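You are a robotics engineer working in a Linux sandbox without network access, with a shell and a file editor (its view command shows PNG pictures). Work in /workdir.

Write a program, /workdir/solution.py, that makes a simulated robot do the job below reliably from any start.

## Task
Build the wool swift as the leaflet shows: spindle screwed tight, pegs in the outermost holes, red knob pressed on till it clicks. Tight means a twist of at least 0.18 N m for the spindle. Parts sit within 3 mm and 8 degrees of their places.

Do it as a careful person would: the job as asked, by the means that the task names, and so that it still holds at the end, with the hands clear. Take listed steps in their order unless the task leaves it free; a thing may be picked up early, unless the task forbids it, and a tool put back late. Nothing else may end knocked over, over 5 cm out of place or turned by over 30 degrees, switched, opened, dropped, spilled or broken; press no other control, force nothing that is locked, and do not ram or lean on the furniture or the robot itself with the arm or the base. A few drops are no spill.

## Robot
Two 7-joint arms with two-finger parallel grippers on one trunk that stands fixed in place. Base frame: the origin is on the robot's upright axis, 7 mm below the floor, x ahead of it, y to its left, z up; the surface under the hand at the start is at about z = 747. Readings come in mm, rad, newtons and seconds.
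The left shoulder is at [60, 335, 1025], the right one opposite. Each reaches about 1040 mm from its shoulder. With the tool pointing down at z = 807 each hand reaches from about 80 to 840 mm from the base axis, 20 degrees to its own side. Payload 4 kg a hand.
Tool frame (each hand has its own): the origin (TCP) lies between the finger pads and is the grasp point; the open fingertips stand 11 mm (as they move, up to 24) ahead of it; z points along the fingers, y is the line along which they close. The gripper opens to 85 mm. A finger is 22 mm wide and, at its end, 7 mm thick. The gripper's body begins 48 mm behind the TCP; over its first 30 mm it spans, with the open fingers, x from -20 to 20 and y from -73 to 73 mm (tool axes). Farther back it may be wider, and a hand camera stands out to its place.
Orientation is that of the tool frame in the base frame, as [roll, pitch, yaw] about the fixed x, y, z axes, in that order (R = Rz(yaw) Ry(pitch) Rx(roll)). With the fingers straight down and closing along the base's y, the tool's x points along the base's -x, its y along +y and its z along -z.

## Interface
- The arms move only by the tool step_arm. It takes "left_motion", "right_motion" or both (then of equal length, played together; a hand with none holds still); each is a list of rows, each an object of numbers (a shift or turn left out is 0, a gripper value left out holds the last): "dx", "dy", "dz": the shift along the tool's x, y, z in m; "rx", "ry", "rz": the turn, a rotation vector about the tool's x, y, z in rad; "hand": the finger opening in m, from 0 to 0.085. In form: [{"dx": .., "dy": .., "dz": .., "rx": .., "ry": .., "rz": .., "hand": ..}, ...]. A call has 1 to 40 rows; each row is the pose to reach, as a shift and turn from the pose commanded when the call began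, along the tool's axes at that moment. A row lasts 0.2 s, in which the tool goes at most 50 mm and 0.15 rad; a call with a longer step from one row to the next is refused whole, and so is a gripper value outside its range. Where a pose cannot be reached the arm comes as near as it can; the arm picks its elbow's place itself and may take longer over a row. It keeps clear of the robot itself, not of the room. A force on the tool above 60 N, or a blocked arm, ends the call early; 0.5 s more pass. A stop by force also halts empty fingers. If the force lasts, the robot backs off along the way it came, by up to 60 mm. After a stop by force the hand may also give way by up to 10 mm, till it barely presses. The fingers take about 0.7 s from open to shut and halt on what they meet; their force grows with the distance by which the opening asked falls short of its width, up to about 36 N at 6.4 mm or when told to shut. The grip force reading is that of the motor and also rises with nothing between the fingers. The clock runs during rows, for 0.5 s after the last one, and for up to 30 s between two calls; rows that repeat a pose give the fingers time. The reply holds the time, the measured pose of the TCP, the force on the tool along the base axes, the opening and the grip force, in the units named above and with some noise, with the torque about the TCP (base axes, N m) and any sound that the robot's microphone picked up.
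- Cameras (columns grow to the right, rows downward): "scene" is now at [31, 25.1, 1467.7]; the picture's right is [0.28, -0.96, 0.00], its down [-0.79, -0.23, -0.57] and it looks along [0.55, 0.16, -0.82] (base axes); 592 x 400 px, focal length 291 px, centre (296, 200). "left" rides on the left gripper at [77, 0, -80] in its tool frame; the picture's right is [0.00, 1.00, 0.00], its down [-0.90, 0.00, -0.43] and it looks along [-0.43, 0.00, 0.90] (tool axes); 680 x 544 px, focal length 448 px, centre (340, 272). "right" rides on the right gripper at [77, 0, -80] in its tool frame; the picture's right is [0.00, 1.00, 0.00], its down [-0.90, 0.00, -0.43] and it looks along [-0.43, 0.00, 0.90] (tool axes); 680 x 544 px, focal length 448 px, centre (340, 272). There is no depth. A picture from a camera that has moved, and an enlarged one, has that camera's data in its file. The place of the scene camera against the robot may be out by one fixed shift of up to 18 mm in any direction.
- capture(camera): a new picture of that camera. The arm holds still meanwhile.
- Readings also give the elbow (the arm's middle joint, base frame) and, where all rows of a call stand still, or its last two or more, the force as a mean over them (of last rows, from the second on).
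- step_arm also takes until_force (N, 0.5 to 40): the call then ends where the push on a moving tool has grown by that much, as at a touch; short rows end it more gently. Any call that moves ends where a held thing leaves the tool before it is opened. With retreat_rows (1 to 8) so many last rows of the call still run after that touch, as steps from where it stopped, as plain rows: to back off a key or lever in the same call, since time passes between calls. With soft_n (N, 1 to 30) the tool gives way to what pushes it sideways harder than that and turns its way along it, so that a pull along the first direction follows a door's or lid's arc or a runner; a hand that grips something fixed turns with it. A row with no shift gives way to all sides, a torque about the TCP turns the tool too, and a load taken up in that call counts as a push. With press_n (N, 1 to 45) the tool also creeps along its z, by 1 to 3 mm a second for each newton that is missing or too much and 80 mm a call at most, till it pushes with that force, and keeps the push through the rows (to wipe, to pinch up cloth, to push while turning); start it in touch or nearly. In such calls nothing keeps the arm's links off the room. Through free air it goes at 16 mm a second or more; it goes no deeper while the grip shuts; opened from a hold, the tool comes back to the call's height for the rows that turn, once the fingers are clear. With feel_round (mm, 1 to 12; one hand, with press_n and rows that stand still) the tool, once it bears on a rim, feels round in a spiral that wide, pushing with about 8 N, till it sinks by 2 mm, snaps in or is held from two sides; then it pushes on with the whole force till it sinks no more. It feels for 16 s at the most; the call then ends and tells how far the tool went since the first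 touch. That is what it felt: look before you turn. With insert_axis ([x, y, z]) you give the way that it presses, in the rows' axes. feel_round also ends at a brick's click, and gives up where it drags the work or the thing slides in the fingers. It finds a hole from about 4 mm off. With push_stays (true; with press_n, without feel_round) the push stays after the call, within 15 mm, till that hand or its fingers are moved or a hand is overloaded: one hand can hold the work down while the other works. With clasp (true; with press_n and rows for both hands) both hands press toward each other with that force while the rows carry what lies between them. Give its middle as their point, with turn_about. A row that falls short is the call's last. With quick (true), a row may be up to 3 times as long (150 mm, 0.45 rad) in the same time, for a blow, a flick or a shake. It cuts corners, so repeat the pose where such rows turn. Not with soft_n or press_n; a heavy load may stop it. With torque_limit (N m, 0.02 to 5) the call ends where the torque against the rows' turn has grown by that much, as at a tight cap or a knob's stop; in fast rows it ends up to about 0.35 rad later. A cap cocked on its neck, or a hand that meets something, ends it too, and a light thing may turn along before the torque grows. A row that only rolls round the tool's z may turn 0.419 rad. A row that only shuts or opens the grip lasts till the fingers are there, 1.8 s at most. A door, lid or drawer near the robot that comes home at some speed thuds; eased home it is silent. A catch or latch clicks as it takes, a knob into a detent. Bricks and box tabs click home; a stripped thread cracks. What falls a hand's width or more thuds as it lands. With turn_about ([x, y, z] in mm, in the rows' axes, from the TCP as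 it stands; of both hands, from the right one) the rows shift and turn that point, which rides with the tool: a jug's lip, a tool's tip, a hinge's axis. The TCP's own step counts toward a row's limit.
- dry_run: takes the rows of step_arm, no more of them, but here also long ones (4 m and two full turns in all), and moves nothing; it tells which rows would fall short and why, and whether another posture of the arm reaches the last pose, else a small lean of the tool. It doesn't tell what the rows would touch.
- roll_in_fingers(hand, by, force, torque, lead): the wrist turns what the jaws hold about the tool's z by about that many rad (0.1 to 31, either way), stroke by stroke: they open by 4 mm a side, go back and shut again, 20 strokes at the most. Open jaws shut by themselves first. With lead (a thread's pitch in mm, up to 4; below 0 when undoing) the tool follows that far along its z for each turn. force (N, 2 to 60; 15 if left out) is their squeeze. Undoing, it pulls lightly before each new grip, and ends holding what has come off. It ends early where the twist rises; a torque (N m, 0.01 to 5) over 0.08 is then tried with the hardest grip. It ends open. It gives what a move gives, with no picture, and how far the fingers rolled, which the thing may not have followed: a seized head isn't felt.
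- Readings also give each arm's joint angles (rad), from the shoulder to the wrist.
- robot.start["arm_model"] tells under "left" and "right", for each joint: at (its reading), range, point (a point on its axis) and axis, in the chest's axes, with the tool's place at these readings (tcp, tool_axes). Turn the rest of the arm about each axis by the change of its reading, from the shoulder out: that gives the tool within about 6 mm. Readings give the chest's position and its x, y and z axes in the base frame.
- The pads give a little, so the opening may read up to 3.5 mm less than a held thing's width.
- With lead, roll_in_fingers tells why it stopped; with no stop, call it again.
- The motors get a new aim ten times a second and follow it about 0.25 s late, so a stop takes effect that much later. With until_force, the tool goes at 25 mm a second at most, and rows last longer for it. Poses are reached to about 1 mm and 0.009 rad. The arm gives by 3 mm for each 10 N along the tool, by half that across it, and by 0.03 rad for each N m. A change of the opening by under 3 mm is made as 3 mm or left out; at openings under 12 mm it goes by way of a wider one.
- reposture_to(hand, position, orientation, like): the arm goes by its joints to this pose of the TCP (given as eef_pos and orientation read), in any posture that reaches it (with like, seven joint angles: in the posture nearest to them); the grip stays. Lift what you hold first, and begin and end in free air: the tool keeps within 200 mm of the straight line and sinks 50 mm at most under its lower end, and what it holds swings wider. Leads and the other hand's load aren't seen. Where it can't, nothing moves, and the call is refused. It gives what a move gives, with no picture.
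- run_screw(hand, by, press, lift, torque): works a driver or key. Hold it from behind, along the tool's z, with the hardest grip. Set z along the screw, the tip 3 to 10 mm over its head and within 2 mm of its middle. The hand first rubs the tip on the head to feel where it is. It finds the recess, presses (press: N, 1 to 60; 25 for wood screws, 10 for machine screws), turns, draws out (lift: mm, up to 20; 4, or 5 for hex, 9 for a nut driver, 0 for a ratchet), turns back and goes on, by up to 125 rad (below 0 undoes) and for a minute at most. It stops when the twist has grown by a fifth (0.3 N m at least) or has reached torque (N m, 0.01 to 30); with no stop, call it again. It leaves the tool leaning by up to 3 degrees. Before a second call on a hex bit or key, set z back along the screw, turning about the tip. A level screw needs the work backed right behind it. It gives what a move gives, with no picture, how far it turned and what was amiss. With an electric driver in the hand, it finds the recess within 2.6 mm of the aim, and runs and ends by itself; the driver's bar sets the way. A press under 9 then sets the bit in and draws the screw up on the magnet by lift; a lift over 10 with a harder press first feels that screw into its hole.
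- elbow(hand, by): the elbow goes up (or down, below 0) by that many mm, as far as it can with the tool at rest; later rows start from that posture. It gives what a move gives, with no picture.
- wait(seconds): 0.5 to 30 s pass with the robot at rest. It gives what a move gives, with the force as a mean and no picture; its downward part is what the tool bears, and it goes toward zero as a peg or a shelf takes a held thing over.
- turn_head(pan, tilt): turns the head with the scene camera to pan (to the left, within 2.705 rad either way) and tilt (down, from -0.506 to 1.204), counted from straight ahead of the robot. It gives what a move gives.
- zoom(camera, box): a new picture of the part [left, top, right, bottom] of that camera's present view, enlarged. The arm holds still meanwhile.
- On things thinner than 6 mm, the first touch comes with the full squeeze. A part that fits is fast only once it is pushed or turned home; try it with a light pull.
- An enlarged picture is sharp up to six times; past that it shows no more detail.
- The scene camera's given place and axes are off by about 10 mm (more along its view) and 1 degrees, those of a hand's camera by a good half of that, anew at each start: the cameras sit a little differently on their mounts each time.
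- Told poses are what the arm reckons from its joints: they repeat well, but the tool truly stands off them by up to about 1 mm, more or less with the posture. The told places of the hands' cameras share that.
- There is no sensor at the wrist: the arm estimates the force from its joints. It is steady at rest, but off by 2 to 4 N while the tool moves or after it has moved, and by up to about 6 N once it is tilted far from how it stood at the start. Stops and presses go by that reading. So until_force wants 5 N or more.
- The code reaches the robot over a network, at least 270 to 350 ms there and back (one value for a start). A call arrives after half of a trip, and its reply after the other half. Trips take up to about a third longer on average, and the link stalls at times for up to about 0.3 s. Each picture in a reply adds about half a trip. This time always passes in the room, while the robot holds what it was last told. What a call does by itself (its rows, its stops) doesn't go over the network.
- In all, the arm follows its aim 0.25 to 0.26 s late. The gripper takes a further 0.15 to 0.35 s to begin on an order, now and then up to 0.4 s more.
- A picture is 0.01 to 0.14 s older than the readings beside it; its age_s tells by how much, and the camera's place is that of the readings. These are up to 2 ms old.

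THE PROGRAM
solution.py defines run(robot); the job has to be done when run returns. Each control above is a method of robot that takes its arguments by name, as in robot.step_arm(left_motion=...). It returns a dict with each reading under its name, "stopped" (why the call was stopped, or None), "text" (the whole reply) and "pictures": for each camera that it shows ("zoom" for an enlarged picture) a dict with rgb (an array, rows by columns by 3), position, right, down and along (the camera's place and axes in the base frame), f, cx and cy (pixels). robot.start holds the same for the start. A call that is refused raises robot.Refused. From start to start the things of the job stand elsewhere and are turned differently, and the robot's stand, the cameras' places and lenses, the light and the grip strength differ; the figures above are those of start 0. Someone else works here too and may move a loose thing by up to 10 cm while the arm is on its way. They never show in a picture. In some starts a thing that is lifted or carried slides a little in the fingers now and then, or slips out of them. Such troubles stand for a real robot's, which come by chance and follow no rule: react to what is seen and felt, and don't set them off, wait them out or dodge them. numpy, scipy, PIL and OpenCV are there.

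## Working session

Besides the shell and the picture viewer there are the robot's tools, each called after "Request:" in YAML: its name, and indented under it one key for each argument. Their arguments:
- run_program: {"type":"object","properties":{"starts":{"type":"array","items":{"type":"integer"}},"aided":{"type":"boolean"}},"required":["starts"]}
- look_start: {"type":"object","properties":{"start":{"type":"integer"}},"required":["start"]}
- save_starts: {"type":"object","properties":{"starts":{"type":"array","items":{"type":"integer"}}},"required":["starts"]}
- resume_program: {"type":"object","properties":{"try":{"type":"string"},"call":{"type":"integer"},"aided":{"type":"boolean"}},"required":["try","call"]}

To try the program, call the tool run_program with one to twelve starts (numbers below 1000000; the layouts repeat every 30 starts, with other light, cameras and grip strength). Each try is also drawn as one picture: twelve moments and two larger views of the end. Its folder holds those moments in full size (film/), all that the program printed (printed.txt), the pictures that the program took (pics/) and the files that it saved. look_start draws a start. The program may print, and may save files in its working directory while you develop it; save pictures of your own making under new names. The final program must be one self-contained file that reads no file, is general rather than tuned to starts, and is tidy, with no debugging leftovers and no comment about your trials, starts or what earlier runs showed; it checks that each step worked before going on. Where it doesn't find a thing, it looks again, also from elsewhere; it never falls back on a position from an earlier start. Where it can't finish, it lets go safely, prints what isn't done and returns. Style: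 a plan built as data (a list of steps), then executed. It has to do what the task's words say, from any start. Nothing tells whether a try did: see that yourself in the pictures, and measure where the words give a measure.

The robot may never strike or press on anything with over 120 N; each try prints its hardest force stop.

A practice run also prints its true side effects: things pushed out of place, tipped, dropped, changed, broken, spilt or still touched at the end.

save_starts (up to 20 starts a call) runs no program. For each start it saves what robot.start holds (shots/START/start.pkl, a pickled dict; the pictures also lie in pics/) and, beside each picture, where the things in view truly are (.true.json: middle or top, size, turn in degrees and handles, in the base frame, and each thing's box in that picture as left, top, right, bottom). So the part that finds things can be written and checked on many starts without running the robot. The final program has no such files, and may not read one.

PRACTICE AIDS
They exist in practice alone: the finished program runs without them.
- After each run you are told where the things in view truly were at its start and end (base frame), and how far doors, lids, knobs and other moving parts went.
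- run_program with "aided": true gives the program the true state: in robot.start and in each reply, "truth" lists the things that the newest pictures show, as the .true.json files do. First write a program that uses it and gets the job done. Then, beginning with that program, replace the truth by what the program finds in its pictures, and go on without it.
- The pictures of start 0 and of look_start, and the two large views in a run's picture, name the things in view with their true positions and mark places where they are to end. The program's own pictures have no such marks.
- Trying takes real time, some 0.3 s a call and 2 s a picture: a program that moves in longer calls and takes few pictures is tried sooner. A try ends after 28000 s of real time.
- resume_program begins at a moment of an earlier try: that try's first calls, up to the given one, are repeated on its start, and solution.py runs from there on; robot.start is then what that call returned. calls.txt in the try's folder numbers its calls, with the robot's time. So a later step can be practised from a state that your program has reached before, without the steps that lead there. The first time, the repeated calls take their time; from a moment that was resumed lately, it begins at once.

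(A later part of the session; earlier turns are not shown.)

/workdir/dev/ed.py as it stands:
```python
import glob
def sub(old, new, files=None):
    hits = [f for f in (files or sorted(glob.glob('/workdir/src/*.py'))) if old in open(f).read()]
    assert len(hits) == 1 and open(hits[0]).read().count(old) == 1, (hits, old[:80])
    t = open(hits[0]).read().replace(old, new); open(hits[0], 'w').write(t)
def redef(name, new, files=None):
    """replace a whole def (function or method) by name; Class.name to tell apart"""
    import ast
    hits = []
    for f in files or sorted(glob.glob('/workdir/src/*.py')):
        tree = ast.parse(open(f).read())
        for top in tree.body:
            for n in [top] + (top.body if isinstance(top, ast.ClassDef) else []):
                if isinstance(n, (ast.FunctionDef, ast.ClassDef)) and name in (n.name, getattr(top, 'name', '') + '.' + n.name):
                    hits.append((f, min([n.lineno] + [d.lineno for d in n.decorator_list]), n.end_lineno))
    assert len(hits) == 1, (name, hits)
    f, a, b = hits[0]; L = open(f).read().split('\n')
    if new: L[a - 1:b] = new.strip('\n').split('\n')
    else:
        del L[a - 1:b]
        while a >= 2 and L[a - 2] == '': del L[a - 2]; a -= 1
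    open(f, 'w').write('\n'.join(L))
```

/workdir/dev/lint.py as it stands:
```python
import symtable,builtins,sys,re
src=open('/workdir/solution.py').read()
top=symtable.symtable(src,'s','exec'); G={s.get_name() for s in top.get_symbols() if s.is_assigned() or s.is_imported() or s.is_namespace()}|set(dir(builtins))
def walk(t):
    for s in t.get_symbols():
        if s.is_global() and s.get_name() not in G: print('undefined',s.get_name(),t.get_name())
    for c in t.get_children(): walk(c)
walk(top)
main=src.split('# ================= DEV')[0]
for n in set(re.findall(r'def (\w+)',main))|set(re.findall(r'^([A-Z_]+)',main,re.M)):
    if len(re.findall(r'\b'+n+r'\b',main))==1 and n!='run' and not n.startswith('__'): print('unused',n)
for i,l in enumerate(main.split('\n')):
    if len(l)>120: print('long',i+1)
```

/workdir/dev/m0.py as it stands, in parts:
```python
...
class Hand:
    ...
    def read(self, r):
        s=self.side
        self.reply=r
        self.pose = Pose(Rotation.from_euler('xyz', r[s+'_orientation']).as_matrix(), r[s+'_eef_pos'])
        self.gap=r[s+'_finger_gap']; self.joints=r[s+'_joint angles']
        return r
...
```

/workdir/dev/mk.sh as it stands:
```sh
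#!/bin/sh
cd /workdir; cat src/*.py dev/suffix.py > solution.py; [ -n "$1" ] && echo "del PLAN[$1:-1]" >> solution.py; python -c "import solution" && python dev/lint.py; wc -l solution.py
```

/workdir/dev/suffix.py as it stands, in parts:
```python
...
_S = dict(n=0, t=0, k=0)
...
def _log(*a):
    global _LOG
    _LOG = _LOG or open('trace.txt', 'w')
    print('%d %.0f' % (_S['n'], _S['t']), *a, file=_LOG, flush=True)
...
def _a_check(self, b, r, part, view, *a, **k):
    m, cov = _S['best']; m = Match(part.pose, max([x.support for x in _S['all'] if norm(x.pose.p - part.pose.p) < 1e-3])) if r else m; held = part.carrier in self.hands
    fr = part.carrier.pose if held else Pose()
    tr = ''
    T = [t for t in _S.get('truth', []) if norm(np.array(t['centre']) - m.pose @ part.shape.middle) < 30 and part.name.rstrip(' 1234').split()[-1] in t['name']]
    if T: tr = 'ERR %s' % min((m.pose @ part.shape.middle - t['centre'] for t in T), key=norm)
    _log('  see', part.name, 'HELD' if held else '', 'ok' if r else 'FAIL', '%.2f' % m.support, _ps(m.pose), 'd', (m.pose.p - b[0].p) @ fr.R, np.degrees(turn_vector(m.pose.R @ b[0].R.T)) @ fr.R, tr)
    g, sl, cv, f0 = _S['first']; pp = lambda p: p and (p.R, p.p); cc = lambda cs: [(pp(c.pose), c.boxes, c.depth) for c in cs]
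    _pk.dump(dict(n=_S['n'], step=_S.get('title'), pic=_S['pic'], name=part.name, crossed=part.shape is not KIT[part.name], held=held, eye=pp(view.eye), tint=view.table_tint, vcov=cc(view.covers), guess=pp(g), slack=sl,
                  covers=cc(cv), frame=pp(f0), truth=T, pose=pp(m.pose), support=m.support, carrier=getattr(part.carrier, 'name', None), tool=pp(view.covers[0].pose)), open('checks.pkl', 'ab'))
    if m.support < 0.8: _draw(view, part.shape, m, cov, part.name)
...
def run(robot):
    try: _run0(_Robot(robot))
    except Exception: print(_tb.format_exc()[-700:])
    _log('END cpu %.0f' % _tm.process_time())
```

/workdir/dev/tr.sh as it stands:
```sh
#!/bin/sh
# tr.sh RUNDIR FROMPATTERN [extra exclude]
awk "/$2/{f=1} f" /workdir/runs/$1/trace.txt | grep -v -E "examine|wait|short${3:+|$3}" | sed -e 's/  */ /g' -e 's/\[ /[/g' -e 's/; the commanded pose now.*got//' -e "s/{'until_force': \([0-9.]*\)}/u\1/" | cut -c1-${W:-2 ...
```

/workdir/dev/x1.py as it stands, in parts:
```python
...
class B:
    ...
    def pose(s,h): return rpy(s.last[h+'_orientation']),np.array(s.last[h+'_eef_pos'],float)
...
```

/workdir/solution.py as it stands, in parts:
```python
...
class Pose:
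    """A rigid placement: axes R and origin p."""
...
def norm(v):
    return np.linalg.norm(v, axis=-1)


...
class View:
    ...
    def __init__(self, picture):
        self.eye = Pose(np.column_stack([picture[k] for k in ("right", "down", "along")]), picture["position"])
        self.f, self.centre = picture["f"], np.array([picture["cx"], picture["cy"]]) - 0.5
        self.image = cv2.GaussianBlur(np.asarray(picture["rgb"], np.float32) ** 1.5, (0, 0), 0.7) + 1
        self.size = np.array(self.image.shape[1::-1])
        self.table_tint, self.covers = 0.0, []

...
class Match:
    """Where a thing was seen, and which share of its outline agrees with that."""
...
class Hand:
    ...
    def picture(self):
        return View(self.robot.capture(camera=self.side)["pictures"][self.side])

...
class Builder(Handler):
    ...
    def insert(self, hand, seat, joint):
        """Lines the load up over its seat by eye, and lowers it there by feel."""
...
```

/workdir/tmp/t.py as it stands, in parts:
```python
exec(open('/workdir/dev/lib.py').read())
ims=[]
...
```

```bash
cd /workdir && cat > tmp/e.py <<'EOF'
import sys; sys.path.insert(0,'/workdir/dev')
from ed import *
sub('''        self.eye = Pose(np.column_stack([picture[k] for k in ("right", "down", "along")]), picture["position"])
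''','''        axes = np.column_stack([picture[k] for k in ("right", "down", "along")])
        self.eye = Pose(Rotation.from_matrix(axes).as_matrix(), picture["position"])
''')
t=open('/workdir/dev/suffix.py').read()
t=t.replace("Match(part.pose, max([x.support for x in _S['all'] if norm(x.pose.p - part.pose.p) < 1e-3]))","min(_S['all'], key=lambda x: norm(x.pose.p - part.pose.p))")
t=t.replace("print(_tb.format_exc()[-700:])","_log(_tb.format_exc()); print('CRASH', _tb.format_exc()[-100:])")
open('/workdir/dev/suffix.py','w').write(t)
EOF
python tmp/e.py && sh dev/mk.sh && echo "ATTEMPTS = 3" >> solution.py; grep -h -E "examine|site|elbo|STEP lay|FAIL" runs/022_start{8,13}/trace.txt | sed 's/  */ /g' | cut -c1-170
```

```text
long 876
1522 solution.py
18 34 elbo l [420.6, 500.9, 1035.0] F [-0.4, -0.8, -1.1] g 85.2 {'hand': 'left', 'by': 200} ['left hand out of reach, approached as far as the arm can: row 1']
27 49 examine base [ 486.4 -117.2 761.3] True [ 486.1 -108.5 744.8] h7.3 t6.6 ERR [1.3 0.5 1.7] yaw 7 tilt 0
31 57 examine foot [442.6 79.9 761.1] True [437.8 86.9 742.3] h42.5 t3.8 ERR [ 0.2 0.4 -0.7] yaw 42 tilt 0
33 64 elbo r [420.2, -500.4, 1037.9] F [-0.4, 0.8, -0.8] g 85.2 {'hand': 'right', 'by': 200} ['right hand out of reach, approached as far as the arm can: row 1']
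35 71 elbo l [582.5, 254.9, 1005.5] F [0.1, 0.0, -2.2] g 85.2 {'hand': 'left', 'by': 200} ['left hand out of reach, approached as far as the arm can: row 1']
38 76 elbo l [524.9, 238.9, 984.5] F [0.3, 0.0, -1.4] g 85.2 {'hand': 'left', 'by': 200} ['left hand out of reach, approached as far as the arm can: row 1']
39 76 examine lower arm [633.9 264.4 761.4] True [628.1 272.2 743.3] h5.5 t0.9 ERR [0.1 0.1 0.3] yaw 6 tilt 0
43 86 examine upper arm [557.5 372.2 759.4] True [548.6 377.5 743. ] h171.5 t0.2 ERR [ 0.6 -0.5 0. ] yaw -8 tilt 180
46 96 elbo r [472.3, -389.3, 1027.1] F [-1.0, -1.7, -0.6] g 85.2 {'hand': 'right', 'by': 200} ['right hand out of reach, approached as far as the arm can: row 1']
49 99 examine block [ 509.8 -363.9 763.2] True [ 514.1 -357.8 742.8] h98.5 t0.1 ERR [ 0. -0.8 -3.2] yaw -82 tilt 0
51 104 elbo r [470.8, -371.9, 996.6] F [-0.4, -0.4, -1.2] g 85.2 {'hand': 'right', 'by': 200} ['right hand out of reach, approached as far as the arm can: row 1']
54 110 elbo r [419.9, -500.2, 1036.6] F [-0.7, -0.4, 0.3] g 85.2 {'hand': 'right', 'by': 200} ['right hand out of reach, approached as far as the arm can: row 1']
61 120 elbo l [644.3, 437.4, 885.0] F [-0.1, -3.2, -2.2] g 85.2 {'hand': 'left', 'by': 200} ['left hand out of reach, approached as far as the arm can: row 1']
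65 125 examine spindle [735.7 341. 761.7] False 
70 142 elbo l [730.4, 193.5, 886.5] F [-0.7, -0.9, -1.8] g 85.2 {'hand': 'left', 'by': 200} ['left hand out of reach, approached as far as the arm can: row 1']
71 142 examine spindle [825.1 284.2 761.8] True [808. 287.6 737.8] h98.5 t66.7 ERR [575.4 456.7 -6.5] yaw 130 tilt 90
71 142 STEP lay the base where there is room cpu 20
71 142 site [485. -75. 743.] h0.0 t0.0 table 743.0 [7, 7] [-4.4 6.6 -9.8]
74 157 elbo l [419.4, 499.0, 1036.2] F [-0.5, -1.2, 0.0] g 85.2 {'hand': 'left', 'by': 200} ['left hand out of reach, approached as far as the arm can: row 1']
76 162 elbo r [452.1, -115.7, 840.8] F [-0.1, -0.3, -1.1] g 85.2 {'hand': 'right', 'by': 200} ['right hand out of reach, approached as far as the arm can: row 1']
84 178 elbo r [449.3, -74.7, 803.4] F [0.2, -0.5, 0.2] g 30.0 {'hand': 'right', 'by': 200} ['right hand out of reach, approached as far as the arm can: row 1']
18 30 elbo r [451.2, -210.1, 980.8] F [0.7, 0.9, 1.9] g 85.1 {'hand': 'right', 'by': 200} ['right hand out of reach, approached as far as the arm can: row 1']
22 36 elbo r [475.7, -196.0, 982.4] F [1.2, 1.6, 2.0] g 85.1 {'hand': 'right', 'by': 200} ['right hand out of reach, approached as far as the arm can: row 1']
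28 46 examine base [486.4 133.5 751.8] True [482.6 121.9 738.4] h78.0 t1.0 ERR [ 0.4 -1. -0.6] yaw 78 tilt 0
34 61 examine foot [711.9 268.8 750.2] True [709.1 252.7 738.3] h168.0 t1.3 ERR [ 0. -1.5 -0.7] yaw -12 tilt 0
36 69 elbo l [513.2, 532.6, 987.8] F [-0.2, 2.0, -1.4] g 85.1 {'hand': 'left', 'by': 200} ['left hand out of reach, approached as far as the arm can: row 1']
39 75 elbo l [595.8, 503.0, 1009.0] F [-1.1, 1.7, -0.4] g 85.1 {'hand': 'left', 'by': 200} ['left hand out of reach, approached as far as the arm can: row 1']
40 75 examine lower arm [597.7 452.6 749.4] True [598.6 437.5 739.4] h176.2 t4.9 ERR [-1.3 -1.8 0.4] yaw 176 tilt 0
44 89 examine upper arm [574.8 372.4 749.3] True [575.7 358.3 739.1] h4.4 t1.4 ERR [ 0.7 -1.5 0.1] yaw 4 tilt 180
49 102 examine block [ 567.4 -319.5 757.4] True [ 556.9 -332.5 739.5] h116.6 t0.3 ERR [-0.1 -1.4 -2.5] yaw -63 tilt 0
62 127 elbo r [429.5, -53.9, 894.6] F [1.4, 0.9, 1.9] g 85.1 {'hand': 'right', 'by': 200} ['right hand out of reach, approached as far as the arm can: row 1']
63 127 examine spindle [ 544.5 -129.9 757.8] True [ 499.2 -150.4 758. ] h121.8 t88.4 ERR [ 0. -1. 1.2] yaw 121 tilt 90
63 127 STEP lay the base where there is room cpu 20
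63 127 site [440. 90. 739.1] h45.0 t0.0 table 739.1 [7, 7] [ -2.9 -13.9 -2.9]
65 140 elbo r [420.0, -500.8, 1034.1] F [2.4, -0.3, 0.2] g 85.1 {'hand': 'right', 'by': 200} ['right hand out of reach, approached as far as the arm can: row 1']
75 163 elbo l [415.6, 114.5, 799.7] F [0.1, 2.4, -2.0] g 30.1 {'hand': 'left', 'by': 200} ['left hand out of reach, approached as far as the arm can: row 1']
```

Request:
run_program:
  starts: [13]
  aided: true

```text
start 13: the program ran to its end; ended at 477 s after 225 calls; force stops 0; side effects: swift spindle on the floor; picture: runs/023_start13/film.png
truly, at the start (base frame, mm): swift base middle [482.0, 123.0, 748.0], turned 78.0 degrees; cross foot middle [709.0, 254.0, 748.0], turned -12.0 degrees; thick washer middle [575.0, -356.0, 764.0], turned -153.0 degrees; swift arm middle [600.0, 440.0, 747.0], turned 176.0 degrees; swift arm middle [575.0, 360.0, 747.0], turned 4.0 degrees; skein peg middle [474.0, -333.0, 801.0], turned -153.0 degrees; skein peg middle [519.0, -311.0, 801.0], turned -153.0 degrees; skein peg middle [564.0, -289.0, 801.0], turned -153.0 degrees; skein peg middle [609.0, -266.0, 801.0], turned -153.0 degrees; spindle middle [537.0, -126.0, 758.0], turned 121.0 degrees; red knob middle [635.0, -326.0, 770.0], turned -63.0 degrees; drilled block middle [557.0, -331.0, 752.0], turned -63.0 degrees; leaflet middle [811.0, -49.0, 872.0], turned -77.0 degrees
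truly, at the end (base frame, mm): swift base middle [441.0, 106.0, 748.0], turned 45.0 degrees; cross foot middle [440.0, 106.0, 748.0], turned -46.0 degrees; thick washer middle [574.0, -357.0, 764.0], turned -153.0 degrees; swift arm middle [600.0, 440.0, 747.0], turned 176.0 degrees; swift arm middle [575.0, 360.0, 747.0], turned 4.0 degrees; skein peg middle [474.0, -335.0, 801.0], turned -153.0 degrees; skein peg middle [518.0, -312.0, 801.0], turned -153.0 degrees; skein peg middle [563.0, -290.0, 801.0], turned -153.0 degrees; skein peg middle [608.0, -267.0, 801.0], turned -153.0 degrees; spindle middle [21.0, -530.0, 18.0], turned -173.0 degrees; red knob middle [634.0, -327.0, 770.0], turned -63.0 degrees; drilled block middle [556.0, -332.0, 752.0], turned -63.0 degrees
lay the base where there is room: the left hand was stopped: stopped in row 5 (left hand): the held thing left the tool; the commanded pose is now the measured one
screw the spindle in tight: the spindle is not where it was
screw the spindle in tight: the spindle is not where it was
screw the spindle in tight: the spindle is not where it was
Not done: screw the spindle in tight; put the washer on; put the lower arm on; cross the upper arm over it; press the knob on till it clicks; push peg 1 into an outermost hole; push peg 2 into an outermost hole; push peg 3 into an outermost hole; push peg 4 into an outermost hole; stand clear
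```

```bash
cd /workdir && sed -i 's/"examine|wait|short/"elbo|wait|short/' dev/tr.sh; W=190 dev/tr.sh 023_start13 "pick foot" "see (peg|knob|washer|lower|upper)|examine (lower|upper|base)" | head -48; ls runs/023_start13/*.jpg | xargs -n1 basename | tr '\n' ' '
```

```text
120 244 pick foot
124 254 see foot ok 1.00 [709.2 253. 739. ] h168.0 t0.0 d [0.3 0.3 -0. ] [0. 0. 0.] ERR [0.2 -1. 0. ]
127 262 step l [655.0, 264.6, 764.9] F [0.3, 2.6, 1.0] g 52.4 u8 
128 264 step l [655.1, 264.6, 765.3] F [-0.2, 2.5, 0.7] g 30.1 
129 266 picked left [655.7 264.9 795.3] h-11.8 t0.3 twist -13/-5
129 266 insert foot
130 271 step l [407.7, 73.3, 817.1] F [-1.9, 2.3, -0.8] g 30.1 ['heard: thud']
131 271 see foot HELD ok 0.93 [446.3 33.7 791.1] h134.8 t0.2 d [0.3 -0.2 0.4] [-0. -0.1 -0.2] ERR [0.4 -0.3 0.1]
131 271 see base ok 0.83 [440.2 105.6 739. ] h44.6 t0.0 d [0.2 0.5 -0. ] [0. 0. -0.3] ERR [-0.8 -0.4 0. ]
133 274 see foot HELD FAIL 0.24 [445. 99.6 770.1] h134.8 t0.1 d [7.7 0. 0.9] [0. 0.1 -0. ] ERR [5. -6.4 -0.9]
133 274 see base FAIL 0.22 [444.9 110.9 738.1] h44.6 t0.0 d [4.7 5.4 -0.9] [0. 0. 0.] ERR [3.9 4.9 -0.9]
138 287 step l [402.0, 144.9, 765.3] F [-1.4, 2.5, 1.4] g 30.1 u7.0 ["stopped in row 18 (left hand): touch"]
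139 289 step l [401.9, 144.9, 765.3] F [-1.2, 2.6, 0.5] g 30.1 u7.0 ["stopped in row 3 (left hand): touch"]
139 289 inserted [401.9 144.9 765.3] h-45.9 t0.2 [0.4 0.3]
146 306 see base ok 0.99 [438.6 105.4 738.9] h44.7 t0.0 d [-1.6 -0.2 -0.1] [0. 0. 0.1] ERR [-2.4 -0.6 -0.1]
146 306 see foot ok 0.95 [438.7 105.4 738.9] h134.6 t0.1 d [0.1 0. -0. ] [0. 0.1 0. ] ERR [-1.3 -0.6 -0.1]
146 306 MEASURE foot [0.1 -0. ]
146 306 STEP screw the spindle in tight cpu 31
146 306 pick spindle
149 312 see spindle FAIL 0.00 [497. -146.3 760.9] h121.5 t87.5 d [-2.5 3.8 4.6] [0. 0. 0.] 
149 312 TROUBLE the spindle is not where it was
153 318 see block ok 1.00 [555.5 -333.8 739.1] h-63.3 t0.0 d [-1. -1.5 0. ] [0. 0. 0.1] ERR [-0.5 -1.8 -2.9]
153 318 examine block [556.5 -332.3 759.1] True [555.5 -333.8 739.1] h-63.3 t0.0 ERR [-0.5 -1.8 -2.9] yaw -63 tilt 0
164 341 see spindle FAIL 0.00 [497. -146.3 760.9] h121.5 t87.5 d [-2.5 3.8 4.6] [0. 0. 0.] 
167 346 examine spindle [537.4 -126.9 759.1] False ERR [516.4 403.1 740.2] yaw -173 tilt 90
170 354 turn r [420.4, -499.8, 1036.6] F [1.7, 1.0, 0.9] g 85.1 {'pan': 0.05, 'tilt': 0.9} 
176 362 see spindle FAIL 0.00 [497. -146.3 760.9] h121.5 t87.5 d [-2.5 3.8 4.6] [0. 0. 0.] 
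178 366 examine spindle [775.5 372.9 757.6] False 
180 372 see spindle FAIL 0.00 [497. -146.3 760.9] h121.5 t87.5 d [-2.5 3.8 4.6] [0. 0. 0.] 
184 383 examine spindle [351. 331.8 757.8] True [397.4 350.5 733.9] h-77.1 t68.8 
187 390 see base ok 1.00 [440.5 104. 739.1] h44.8 t0.0 d [1.8 -1.4 0.1] [0. 0. 0.1] ERR [-0.5 -2. 0.1]
191 396 see block ok 1.00 [555.3 -333.9 739.1] h-63.3 t0.0 d [-0.2 -0. -0. ] [0. 0. 0.] ERR [-0.7 -1.9 -2.9]
191 396 pick spindle
194 404 see spindle FAIL 0.36 [402. 347.9 752.6] h-76.8 t69.2 d [4.5 -2.6 18.7] [0.1 -0.5 0.3] 
194 404 TROUBLE the spindle is not where it was
198 413 see block ok 1.00 [555.5 -334.2 739.1] h-63.3 t0.0 d [0.1 -0.3 0. ] [0. 0. -0.] ERR [-0.5 -2.2 -2.9]
198 413 examine block [555.3 -333.9 759.1] True [555.5 -334.2 739.1] h-63.3 t0.0 ERR [-0.5 -2.2 -2.9] yaw -63 tilt 0
204 426 see base ok 0.99 [440.8 104.5 739.1] h44.6 t0.0 d [0.3 0.5 0. ] [0. 0. -0.2] ERR [-0.2 -1.5 0.1]
208 434 see spindle FAIL 0.41 [399.1 344.6 744.3] h-83.3 t69.2 d [1.7 -5.9 10.4] [0.1 -0.5 -6.2] 
213 446 examine spindle [357.3 340.1 759.1] True [396.9 346.1 729.2] h-83.6 t66.5 
216 455 see block ok 1.00 [555.2 -333.9 739.1] h-63.3 t0.0 d [-0.2 0.3 0. ] [0. 0. 0.] ERR [-0.8 -1.9 -2.9]
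216 455 pick spindle
220 464 see spindle FAIL 0.35 [402.3 342.7 752. ] h-93.8 t67.1 d [5.4 -3.4 22.7] [0.1 -0.6 -10.2] 
220 464 TROUBLE the spindle is not where it was
225 477 END cpu 46
fit_079_base.jpg fit_133_base.jpg fit_133_foot.jpg fit_149_spindle.jpg fit_164_spindle.jpg fit_176_spindle.jpg fit_180_spindle.jpg fit_194_spindle.jpg fit_208_spindle.jpg fit_220_spindle.jpg 
```

```bash
cd /workdir && ls && wc -l src/* && cat src/a_geometry.py src/b_parts.py
```

```text
dev
pics
runs
shots
solution.py
src
start0
tmp
  141 src/a_geometry.py
  110 src/b_parts.py
  295 src/c_vision.py
  169 src/d_hand.py
  213 src/e_bench.py
  171 src/f_handling.py
  329 src/g_build.py
 1428 total
"""Builds the wool swift in the leaflet's order. Lengths are in mm, angles in degrees."""
import itertools
from contextlib import suppress
from dataclasses import dataclass

import cv2
import numpy as np
from scipy import ndimage
from scipy.spatial import KDTree
from scipy.spatial.transform import Rotation

# ---------------------------------------------------------------- geometry

UP = np.array([0.0, 0.0, 1.0])


class Trouble(Exception):
    """Something did not go as planned; the step may be tried again."""


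class NoWay(Trouble):
    """No pose or path within reach and clear of everything was found."""


class Pose:
    """A rigid placement: axes R and origin p."""

    def __init__(self, R=None, p=(0, 0, 0)):
        self.R = np.eye(3) if R is None else np.asarray(R, float)
        self.p = np.asarray(p, float)

    def __matmul__(self, other):
        if isinstance(other, Pose):
            return Pose(self.R @ other.R, self.R @ other.p + self.p)
        return np.asarray(other, float) @ self.R.T + self.p

    x = property(lambda self: self.R[:, 0])
    y = property(lambda self: self.R[:, 1])
    z = property(lambda self: self.R[:, 2])
    inv = property(lambda self: Pose(self.R.T, -self.R.T @ self.p))
    heading = property(lambda self: bearing(self.x))
    tilt = property(lambda self: angle_between(self.z, UP))

    def shifted(self, by):
        return Pose(self.R, self.p + by)

    def raised(self, by):
        return self.shifted(by * UP)

    def spun(self, angle):
        return self @ level((0, 0, 0), angle)

    def nudged(self, change):
        """Shifted (mm) and turned (rad) by six numbers, in its own axes."""
        return self @ Pose(turn(change[3:]), change[:3])


def turn(vector):
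    return cv2.Rodrigues(np.array(vector, float))[0]


def turn_vector(R):
    return Rotation.from_matrix(R).as_rotvec()


def norm(v):
    return np.linalg.norm(v, axis=-1)


def unit(v):
    return v / np.maximum(norm(v), 1e-9)[..., None]


def towards(heading):
    a = np.radians(heading)
    return np.stack([np.cos(a), np.sin(a), 0 * a], -1)


def bearing(v):
    return np.degrees(np.arctan2(v[1], v[0]))


def wrap(angle, period=360):
    return (angle + period / 2) % period - period / 2


def angle_between(a, b):
    return np.degrees(np.arccos(np.clip(unit(a) @ unit(b), -1, 1)))


def swing(a, b):
    """The least turn that takes direction a to direction b, as a vector."""
    return unit(np.cross(a, b)) * np.radians(angle_between(a, b))


def level(p, heading=0.0):
    return Pose(turn(UP * np.radians(heading)), p)


def pointing_down(p, heading, lean=0.0):
    """A tool pose with the camera's side towards heading; a positive lean raises the camera."""
    return level(p, heading) @ Pose(np.diag([1.0, -1, -1]) @ turn([0, np.radians(lean), 0]))


def blend(a, b, step, laps=0):
    """Poses on the straight way from a to b, at most a step apart, with so many extra turns about their z."""
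    tip = swing(a.z, b.z)
    rest = a.R.T @ turn(tip).T @ b.R
    roll = np.arctan2(rest[1, 0], rest[0, 0]) + 2 * np.pi * laps
    count = int(max(norm(b.p - a.p) / step, np.hypot(norm(tip), roll) / np.clip(step / 300, 0.05, 0.13))) + 1
    return [Pose(turn(tip * s) @ a.R @ turn(UP * roll * s), a.p + s * (b.p - a.p))
            for s in np.arange(1, count + 1) / count]


def box_distance(points, boxes):
    """Signed distance of each point to the nearest of the boxes, given as (low, high) corners."""
    out = np.maximum(boxes[:, 0] - points[:, None], points[:, None] - boxes[:, 1])
    return (norm(np.maximum(out, 0)) + np.minimum(out.max(-1), 0)).min(1)


def box_corners(boxes):
    return np.array([c for box in boxes for c in itertools.product(*box.T)])


@dataclass
class Cover:
    """Boxes that hide what is behind them; with an endless depth, also what is in front of them."""
    pose: Pose
    boxes: np.ndarray
    depth: float = 0.995

    def hides(self, eye, points):
        eye = self.pose.inv @ eye
        ray = (self.pose.inv @ points - eye + 1e-9)[:, None]
        a, b = (self.boxes[:, 0] - eye) / ray, (self.boxes[:, 1] - eye) / ray
        enter, leave = np.minimum(a, b).max(-1), np.maximum(a, b).min(-1)
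        return ((enter < leave) & (enter > 0) & (enter < self.depth)).any(1)


def grown(boxes, by):
    return boxes + np.array([[-by], [by]])


# ---------------------------------------------------------------- the kit

# Redness, yellowness and brightness beside the table's, then how far each of them strays.
DARK_WOOD = np.array([[0.45, 0.28, -0.65], [0.16, 0.35, 1.2]])
LIGHT_WOOD = np.array([[0.27, 0.27, -0.28], [0.08, 0.15, 0.8]])
BLOCK_WOOD = np.array([[0.41, 0.38, -0.55], [0.14, 0.25, 1.2]])
PEG_WOOD = np.array([[0.38, 0.12, -1.25], [0.22, 0.20, 0.4]])
WHITE = np.array([[0.04, 0.00, 0.15], [0.06, 0.10, 0.3]])
RED = np.array([[1.10, -0.06, -0.80], [0.33, 0.25, 1.0]])
BLACK = np.array([[0.02, -0.05, -1.40], [0.20, 0.30, 0.4]])
BARE_TABLE = np.array([[-0.01, 0.00, -0.10], [0.04, 0.09, 0.8]])
HOLE_STRAY = np.array([0.15, 0.25, 0.3])
TINT_AXES = np.array([[1, -1, 0], [0, 1, -1], [1 / 3, 1 / 3, 1 / 3]]).T

OUTER_HOLE = 210.0
ANY_HEADING = range(0, 360, 15)
QUARTERS = np.arange(0, 360, 90)


@dataclass(eq=False)
class Shape:
    """A part's form, with its origin under its middle and z up as it is fitted."""
    pieces: list                # convex pieces, each as its corners
    tint: np.ndarray
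    rims: list = ()             # the rims of its holes
    faint: list = ()            # more pieces, too faint to look for
    is_round: bool = False
    notch_up: bool = None
    rests: tuple = (0,)         # the rolls about its x in which it may lie on the table
    pinch: tuple = None         # the height and width where it is gripped, and how far the fingertips pass that

    def __post_init__(self):
        pieces = [*self.pieces, *self.faint]
        self.corners = np.vstack(pieces)
        self.boxes = np.array([(piece.min(0), piece.max(0)) for piece in pieces])
        self.size = np.ptp(self.corners, axis=0)
        self.middle = UP * self.size[2] / 2
        if self.is_round:
            self.skin = np.vstack([np.vstack(spaced(*np.split(piece[::2], 2))) for piece in pieces])
        else:
            self.skin = np.array([p for box in self.boxes for p in itertools.product(*map(spaced, *box))])

    def resting(self, roll):
        """The pose in which it lies, rolled so far about its x, with its middle over the origin."""
        pose = Pose(turn([np.radians(roll), 0, 0])) @ Pose(p=-self.middle)
        return pose.raised(-(pose @ self.corners)[:, 2].min())


def spaced(a, b):
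    return np.linspace(a, b, int(np.max(abs(b - a)) / 10) + 2)


def ring(z, radius, x=0.0):
    return radius * towards(np.arange(32) * 360 / 32) + (x, 0, z)


def turned(*profile):
    """The pieces of a lathe-turned form, given by (height, radius) pairs."""
    return [np.vstack([ring(*a), ring(*b)]) for a, b in itertools.pairwise(profile) if b[0] > a[0]]


def slab(x0, x1, width, z0, z1):
    return box_corners(np.array([[(x0, -width / 2, z0), (x1, width / 2, z1)]], float))


def bar(length, height, tint, notch_up, bore, peg_holes=()):
    cuts = np.linspace(15.5, length / 2, 4)
    pieces = [slab(side * a, side * b, 30, 0, height) for a, b in itertools.pairwise(cuts) for side in (1, -1)]
    low, high = (0, height / 2) if notch_up else (height / 2, height)
    rims = [ring(high, bore / 2)] + [ring(height, 4.9, side * x) for x in peg_holes for side in (1, -1)]
    return Shape(pieces + [slab(-15.5, 15.5, 30, low, high)], tint, rims, notch_up=notch_up,
                 pinch=(height / 2, 30, height / 2 - 2))


BASE = bar(270, 18, DARK_WOOD, True, 12.0)
FOOT = bar(270, 18, DARK_WOOD, False, 6.8)
LOWER_ARM = bar(460, 16, LIGHT_WOOD, True, 8.5, (130, 170, OUTER_HOLE))
UPPER_ARM = bar(460, 16, LIGHT_WOOD, False, 8.5, (130, 170, OUTER_HOLE))
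SPINDLE = Shape(turned((0, 2.8), (13, 2.8), (13, 14.8), (23, 14.8), (26, 13), (31.5, 18.7), (53, 18.7)), DARK_WOOD,
                faint=turned((53, 4), (89, 4)), is_round=True, rests=(90,), pinch=(43, 38, 10))
WASHER = Shape(turned((0, 21.2), (9, 21.2)), WHITE, [ring(9, 4.25)], is_round=True, pinch=(4.5, 42, 3.5))
KNOB = Shape(turned((0, 11.2), (17, 11.2), (22, 7.3)), RED, [ring(0, 4.2)],
             is_round=True, rests=(0, 90, 180), pinch=(11, 22, 7))
PEG = Shape(turned((0, 3), (2, 4.5), (14, 4.5), (14, 9), (26, 9), (34, 7), (88, 7), (96, 9), (106, 9), (112, 5.5)),
            PEG_WOOD, is_round=True, rests=(90,), pinch=(60, 14, 16))
BLOCK = Shape([slab(-60, 60, 200, 0, 20)], BLOCK_WOOD)

PEGS = [f"peg {k + 1}" for k in range(4)]
KIT = {"base": BASE, "foot": FOOT, "lower arm": LOWER_ARM, "upper arm": UPPER_ARM, "block": BLOCK,
       "washer": WASHER, "knob": KNOB, **dict.fromkeys(PEGS, PEG), "spindle": SPINDLE}
PLACES_ON_BLOCK = {"washer": (31, 5, 20), "knob": (31, 72, 20),
                   **{name: (-34, y, 6) for name, y in zip(PEGS, (-75, -25, 25, 75))}}


@dataclass(eq=False)
class Part:
    """A part and where it is: on its carrier (a hand or another part), or else in the room."""
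    name: str
    shape: Shape
    place: Pose = None
    carrier: object = None

    pose = property(lambda self: self.carrier.pose @ self.place if self.carrier else self.place)
    middle = property(lambda self: self.pose @ self.shape.middle)
    skin = property(lambda self: self.pose @ self.shape.skin)

    def put(self, pose, carrier=None):
        self.place, self.carrier = carrier.pose.inv @ pose if carrier else pose, carrier
```

```bash
cd /workdir && cat src/c_vision.py
```

```text
# ---------------------------------------------------------------- seeing

FOUND = 0.6         # the share of an outline that has to lie on a picture's edges
STILL_THERE = 0.45  # the same, for a thing that is seen where it should be
EDGE_BIAS = 0.3     # pixels by which outlines look shrunk


class View:
    """A picture and its camera."""

    def __init__(self, picture):
        axes = np.column_stack([picture[k] for k in ("right", "down", "along")])
        self.eye = Pose(Rotation.from_matrix(axes).as_matrix(), picture["position"])
        self.f, self.centre = picture["f"], np.array([picture["cx"], picture["cy"]]) - 0.5
        self.image = cv2.GaussianBlur(np.asarray(picture["rgb"], np.float32) ** 1.5, (0, 0), 0.7) + 1
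        self.size = np.array(self.image.shape[1::-1])
        self.table_tint, self.covers = 0.0, []

    def project(self, points):
        local = self.eye.inv @ points
        return self.f * local[..., :2] / np.maximum(local[..., 2:], 1e-3) + self.centre

    def faces(self, points):
        return ((points - self.eye.p) @ self.eye.z).min() > 15

    def shows(self, points, covers=()):
        """Which points are in the picture and not hidden."""
        pixels = self.project(points)
        seen = ((pixels > 3) & (pixels < self.size - 4)).all(-1)
        for cover in [*self.covers, *covers]:
            seen[seen] = ~cover.hides(self.eye.p, points[seen])
        return seen

    def light(self, pixels):
        return cv2.remap(self.image, np.clip(pixels, -1, 9999).astype(np.float32), None, cv2.INTER_LINEAR,
                         borderMode=cv2.BORDER_REPLICATE)

    def tints(self, pixels):
        """Redness, yellowness and brightness beside the table's, at a table of pixels."""
        return tints_of(self.light(pixels)) - self.table_tint

    def greenest_tint(self):
        """The tint of the table, which is the least red of the bright things."""
        tints = tints_of(cv2.blur(self.image, (7, 7))[::7, ::7].reshape(-1, 3))
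        tints = tints[tints[:, 2] > np.percentile(tints[:, 2], 90) - 0.5]
        return np.median(tints[tints[:, 0] < np.percentile(tints[:, 0], 10) + 0.025], 0)


def tints_of(light):
    return np.log(light ** (2 / 3) + 10) @ TINT_AXES


def unlikeness(tints, model):
    return norm((tints - model[0]) / model[1])


def likeness(tints, model):
    return 1 / (1 + (unlikeness(tints, model) / 2.1) ** 8)


def along_loop(loop, pixels, spacing):
    """Evenly spaced points of a closed loop, with its outward normals in the picture."""
    sides = np.roll(pixels, -1, 0) - pixels
    run = np.r_[0, np.cumsum(norm(sides))]
    at = np.arange(spacing / 2, run[-1], spacing)
    k = np.searchsorted(run, at) - 1
    share = (at - run[k]) / (run[k + 1] - run[k])
    normals = unit(sides[k, ::-1] * (1, -1))
    normals *= np.sign(np.sum(normals * (pixels[k] - pixels.mean(0))))
    return loop[k] + share[:, None] * (np.roll(loop, -1, 0)[k] - loop[k]), normals


def outline(shape, pose, view, covers):
    """Points on the visible silhouette and hole rims, normals away from the material, and which are rims."""
    mask = np.zeros(view.size[::-1], np.uint8)
    found = [(np.zeros((0, 3)), np.zeros((0, 2)))]
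    for corners in filter(view.faces, (pose @ piece for piece in shape.pieces)):
        pixels = view.project(corners)
        hull = cv2.convexHull(pixels.astype(np.float32), returnPoints=False)[:, 0]
        cv2.fillConvexPoly(mask, np.round(pixels[hull] * 16).astype(np.int32), 1, shift=4)
        found.append(along_loop(corners[hull], pixels[hull], np.clip(norm(np.ptp(pixels, axis=0)) / 25, 2, 9)))
    edges = sum(len(points) for points, _ in found)
    found += [along_loop(rim, view.project(rim), 2.0) for rim in filter(view.faces, (pose @ r for r in shape.rims))]
    points, normals = map(np.vstack, zip(*found))
    is_rim = np.arange(len(points)) >= edges
    normals[is_rim] *= -1
    x, y = np.clip(np.round(view.project(points) + 2 * normals), 0, view.size - 1).astype(int).T
    keep = mask[y, x] == 0
    keep[is_rim] = view.shows(points[is_rim], [Cover(pose, shape.boxes)])
    keep[keep] = view.shows(points[keep], [*covers, Cover(pose, shape.boxes[len(shape.pieces):], np.inf)])
    return points[keep], normals[keep], is_rim[keep]


def find_edges(view, points, normals, is_rim, tint, reach):
    """How far along each normal the material really ends (pixels), and how clearly (0 to 1)."""
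    pixels, normals = view.project(points)[:, None], normals[:, None]
    stray = np.where(is_rim[:, None], HOLE_STRAY, tint[1])[:, None]
    steps = np.arange(-reach - 3, reach + 4)
    tints = view.tints(pixels + steps[:, None] * normals)
    inner, outer = tints[:, :-6], tints[:, 6:]
    drop = (inner - outer) / HOLE_STRAY
    leaving = np.where(is_rim[:, None], norm(drop) + drop[..., 2], unlikeness(outer, tint) - unlikeness(inner, tint))
    change = norm((tints[:, 4:-2] - tints[:, 2:-4]) / stray)
    clarity = likeness(inner, tint) * np.clip(leaving / 0.7, 0, 1) * change ** 2 / (change ** 2 + 0.25)
    best = np.argmax(clarity * (1 - 0.25 * (steps[3:-3] / reach) ** 2), 1)

    near = (best - reach)[:, None] + np.linspace(-3, 3, 25)
    colours = view.light(pixels + near[..., None] * normals)
    colours = colours / colours.mean(1, keepdims=True) @ TINT_AXES / stray
    colours -= colours[:, -1:]
    material = np.sum(colours * colours[:, :1], -1) / (norm(colours[:, :1]) ** 2 + 1e-6)
    halfway = near[:, 0] + 0.25 * (np.clip(3 * material - 1, 0, 1).sum(1) - 0.5)
    return halfway + EDGE_BIAS, clarity[np.arange(len(best)), best]


def compare(shape, pose, view, covers, frame, reach):
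    """How far the picture's edges lie off the outline, how clear they are, and how the outline would move
    (pixels) if the shape were nudged in the frame's axes or looked a little fatter."""
    points, normals, is_rim = outline(shape, pose, view, covers)
    if len(points) < 16:
        return None
    local = view.eye.inv @ points
    depth = local[:, 2:]
    pull = view.f / depth * np.c_[normals, -np.sum(normals * local[:, :2] / depth, 1)] @ view.eye.R.T @ frame.R
    fatter = np.hypot(1 if shape.is_round else 0.2, 0.2 * view.f / depth)
    slopes = np.c_[pull, np.cross(frame.inv @ points, pull), fatter]
    return *find_edges(view, points, normals, is_rim, shape.tint, reach), slopes


@dataclass
class Match:
    """Where a thing was seen, and which share of its outline agrees with that."""
    pose: Pose = None
    support: float = 0.0


def fit(shape, guess, views, slack, covers=(), frame=None, reach=12):
    """Moves a shape from the guess till its outline lies on the edges in the pictures.

    slack tells how far it may be off along and about the axes of the frame, which is given in the shape's own.
    """
    frame = frame or guess.inv @ level(guess @ shape.middle, guess.heading)
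    spread = np.r_[slack[:3], np.radians(slack[3:]), 1]
    state = np.zeros(7)
    for reach in [max(3, round(reach * 0.7 ** k)) for k in (0, 0, 1, 2, 3, 4, 6, 8)] + [2]:
        pose = guess @ frame.nudged((state * spread)[:6]) @ frame.inv
        found = [compare(shape, pose, view, covers, pose @ frame, reach) for view in views]
        if None in found or min(clarity.mean() for _, clarity, _ in found) < 0.1:
            return Match(guess)
        offsets, clarity, slopes = map(np.concatenate, zip(*found))
        offsets -= state[6] * slopes[:, 6]
        step, scaled = np.zeros(7), slopes * spread
        for scale in np.maximum(1.0, reach / np.array([1, 1.5, 2, 3])):
            weighed = scaled.T * clarity / (1 + ((offsets - scaled @ step) / scale) ** 2) ** 2 / max(reach, 3)
            step = np.linalg.solve(weighed @ scaled + np.eye(7), weighed @ offsets - state)
        state += step
    agrees = (abs(offsets) < 1.6) & (clarity > 0.25)
    shares = [part.mean() for part in np.split(agrees, np.cumsum([len(each[0]) for each in found[:-1]], dtype=int))]
    # A bar's long edges agree wherever it is slid along them, so a loose x or y needs support of its own.
    ways = unit(slopes[:, :2])[:, spread[:2] > 1] ** 2
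    return Match(pose, min([*shares, *(0.15 + agrees @ ways / (ways.sum(0) + 3))]))


def best_match(matches, enough=0.85):
    """The best of the matches; it looks no further once one is good enough."""
    best = Match()
    for match in matches:
        best = max(match, best, key=lambda m: m.support)
        if best.support >= enough:
            break
    return best


def nearby(slack):
    """Shifts to start a fit from, the smallest first."""
    shifts = itertools.product(*[(0, -1.5 * s, 1.5 * s) if s >= 3 else (0,) for s in slack[:3]])
    return sorted(np.array(list(shifts)), key=norm)


def tool_in_picture(view, tool):
    """Where the picture shows the tool, by the black rubber faces of its open fingers."""
    rim = [(11, -26, 0), *((6.7, 7.2, 0) + 4.3 * towards(np.linspace(0, 90, 6)))]
    pad = np.array([(side * x, y, z) for x, z, _ in rim for side in (1, -1) for y in (42.75, 44.35)])
    pads, roots = Shape([pad, pad * (1, -1, 1)], BLACK), np.array([[(-15, -50, -30), (15, 50, -22)]])

    def fit_pads(match):
        for reach in (30, 10):
            match = fit(pads, match.pose, [view], (5, 5, 5, 1, 1, 1), [Cover(match.pose, roots)], Pose(), reach)
        return match

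    return best_match(fit_pads(Match(tool @ Pose(p=shift))) for shift in nearby((4, 4, 4)))


def shows_notch(view, shape, pose):
    """Whether the top of a bar is broken by the dark lines of a notch."""
    x, y = np.meshgrid(np.arange(-40, 40, 0.5), (-9, -7, 7, 9))
    light = view.tints(view.project(pose @ np.dstack([x, y, 0 * x + shape.size[2]])))[..., 2]
    dips = ndimage.uniform_filter1d(ndimage.grey_closing(light, (1, 90)) - light, 4)
    return np.sort(dips[:, 30:130].max(1))[1] > 0.11


def top_view(view, low, high, height, cell):
    """The tints on a level plane, on a grid from low to high (x, y), where they are seen, and the grid."""
    x, y = np.mgrid[low[0]:high[0]:cell, low[1]:high[1]:cell]
    grid = np.dstack([x, y, np.full(x.shape, height)])
    return view.tints(view.project(grid)), view.shows(grid), grid


class Table:
    """The table top as some views show it, and the other things that stand on it, as points to keep off."""
    LOW, HIGH, CELL = np.array([100, -950]), np.array([1300, 1000]), 5.0

    def __init__(self, views, height, covers=()):
        self.height = height
        bare = other = False
        for view in views:
            tints, seen, grid = top_view(view, self.LOW, self.HIGH, height, self.CELL)
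            bare = bare | seen & (unlikeness(cv2.blur(tints, (3, 3)), BARE_TABLE) < 1)
            other = other | view.shows(grid, covers)
        labels, count = ndimage.label(ndimage.binary_opening(bare, iterations=2))
        if not count:
            raise Trouble("the table is not in sight")
        cells = np.argwhere(labels.T == 1 + np.argmax(np.bincount(labels.ravel())[1:])).astype(np.int32)
        top = cv2.fillConvexPoly(np.zeros(bare.shape, np.uint8), cv2.convexHull(cells), 1)
        self.inset = ndimage.distance_transform_edt(top) * self.CELL
        self.bounds = grid[top > 0].min(0), grid[top > 0].max(0)
        other = ndimage.binary_opening(other & ~bare & (self.inset > 20), np.ones((9, 9)))
        # Such a thing may rise as steeply as the leaflet does from its front edge.
        rise = np.minimum(15 + 2 * self.CELL * np.cumsum(other, 0), 280)[..., None] * UP
        self.clutter = np.vstack([(grid + share * rise)[::2, ::3][other[::2, ::3]] for share in (0.4, 1)])

    def settled(self, shape, pose):
        """The pose, made to lie right on the table if it nearly does."""
        flat = level(pose.p, pose.heading) if pose.tilt < 4 else pose
        gap = (flat @ shape.corners)[:, 2].min() - self.height
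        return flat.raised(-gap) if gap < 3 else pose

    def bears(self, points, margin=0.0):
        """Which points lie over the table, so far from its edges."""
        cells = np.clip((points[..., :2] - self.LOW) / self.CELL + 0.5, 0, np.array(self.inset.shape) - 1).astype(int)
        return self.inset[cells[..., 0], cells[..., 1]] > margin


def likely_places(shape, rest, view, table, bounds, covers):
    """Level frames on the table in which something of this footprint and colour may be resting."""
    cell = 2.0 if shape.is_round else 3.0
    tints, seen, grid = top_view(view, *bounds, table.height + (rest @ shape.middle)[2], cell)
    like = np.where(seen, likeness(tints, shape.tint), 0.3).astype(np.float32)
    half = int(norm(shape.size) / 2 / cell) + 8
    best, headings = np.zeros(like.shape), np.zeros(like.shape)
    for heading in range(0, 180, 12 if shape.is_round else 2):
        stamp = np.zeros((2 * half + 1,) * 2, np.uint8)
        for piece in shape.pieces:
            flat = (level((0, 0, 0), heading) @ rest @ piece)[:, 1::-1] / cell + half
            cv2.fillConvexPoly(stamp, cv2.convexHull(np.round(flat * 16).astype(np.int32)), 1, shift=4)
        away = cv2.distanceTransform(1 - stamp, cv2.DIST_L2, 3) * cell
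        around = (away > 4) & (away < 14)
        for half_turns in (0, 1) if shape.is_round else (0,):
            score = cv2.filter2D(like, -1, np.rot90(stamp / stamp.sum() - around / around.sum(), 2 * half_turns))
            headings[score > best] = heading + 180 * half_turns
            best = np.maximum(best, score)
    peaks = (best == ndimage.maximum_filter(best, 15)) & (best > 0.2)
    peaks[peaks] = table.bears(grid[peaks]) & view.shows(grid[peaks], covers)
    order = np.argsort(-best[peaks])[:5]
    return [level((x, y, table.height), h) for (x, y, _), h in zip(grid[peaks][order], headings[peaks][order])]


def search(shape, view, table, bounds, covers):
    """Matches of a loose part that lies somewhere on the table in this picture, the best first."""
    matches = []
    for roll in shape.rests:
        rest = shape.resting(roll)
        slack = (8, 8, 1, 6 if roll == 90 else 0, 0, 15) if shape.is_round else (8, 8, 15, 0, 0, 4)
        for place in likely_places(shape, rest, view, table, bounds, covers):
            for guess in [place.spun(end) @ rest for end in ((0, 180) if roll == 90 else (0,))]:
                match = fit(shape, guess, [view], slack, covers)
                if shape.notch_up is None or shape.notch_up == shows_notch(view, shape, match.pose):
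                    matches.append(match)
    return sorted(matches, key=lambda match: -match.support)


def triangulate(shape, sightings, views, covers):
    """The best match in two views of a part that was sighted in the first, and may lie or lean on something."""
    def matches(rise, pitch):
        for pose in sightings:
            middle = pose @ shape.middle
            ray, across = views[0].eye.p - middle, pose.x if shape.is_round else pose.y
            guess = Pose(turn(np.radians(pitch) * across), middle + rise / ray[2] * ray) @ pose.shifted(-middle)
            yield fit(shape, guess, views, (8, 8, 8, 8 if shape.is_round else 3, 8, 10), covers)

    steep = 25 if shape.is_round else 8
    return best_match(best_match(matches(rise, pitch), enough=1)
                      for pitch in (0, steep, -steep) for rise in (0, 10, -10, 20, 30, 45))
```

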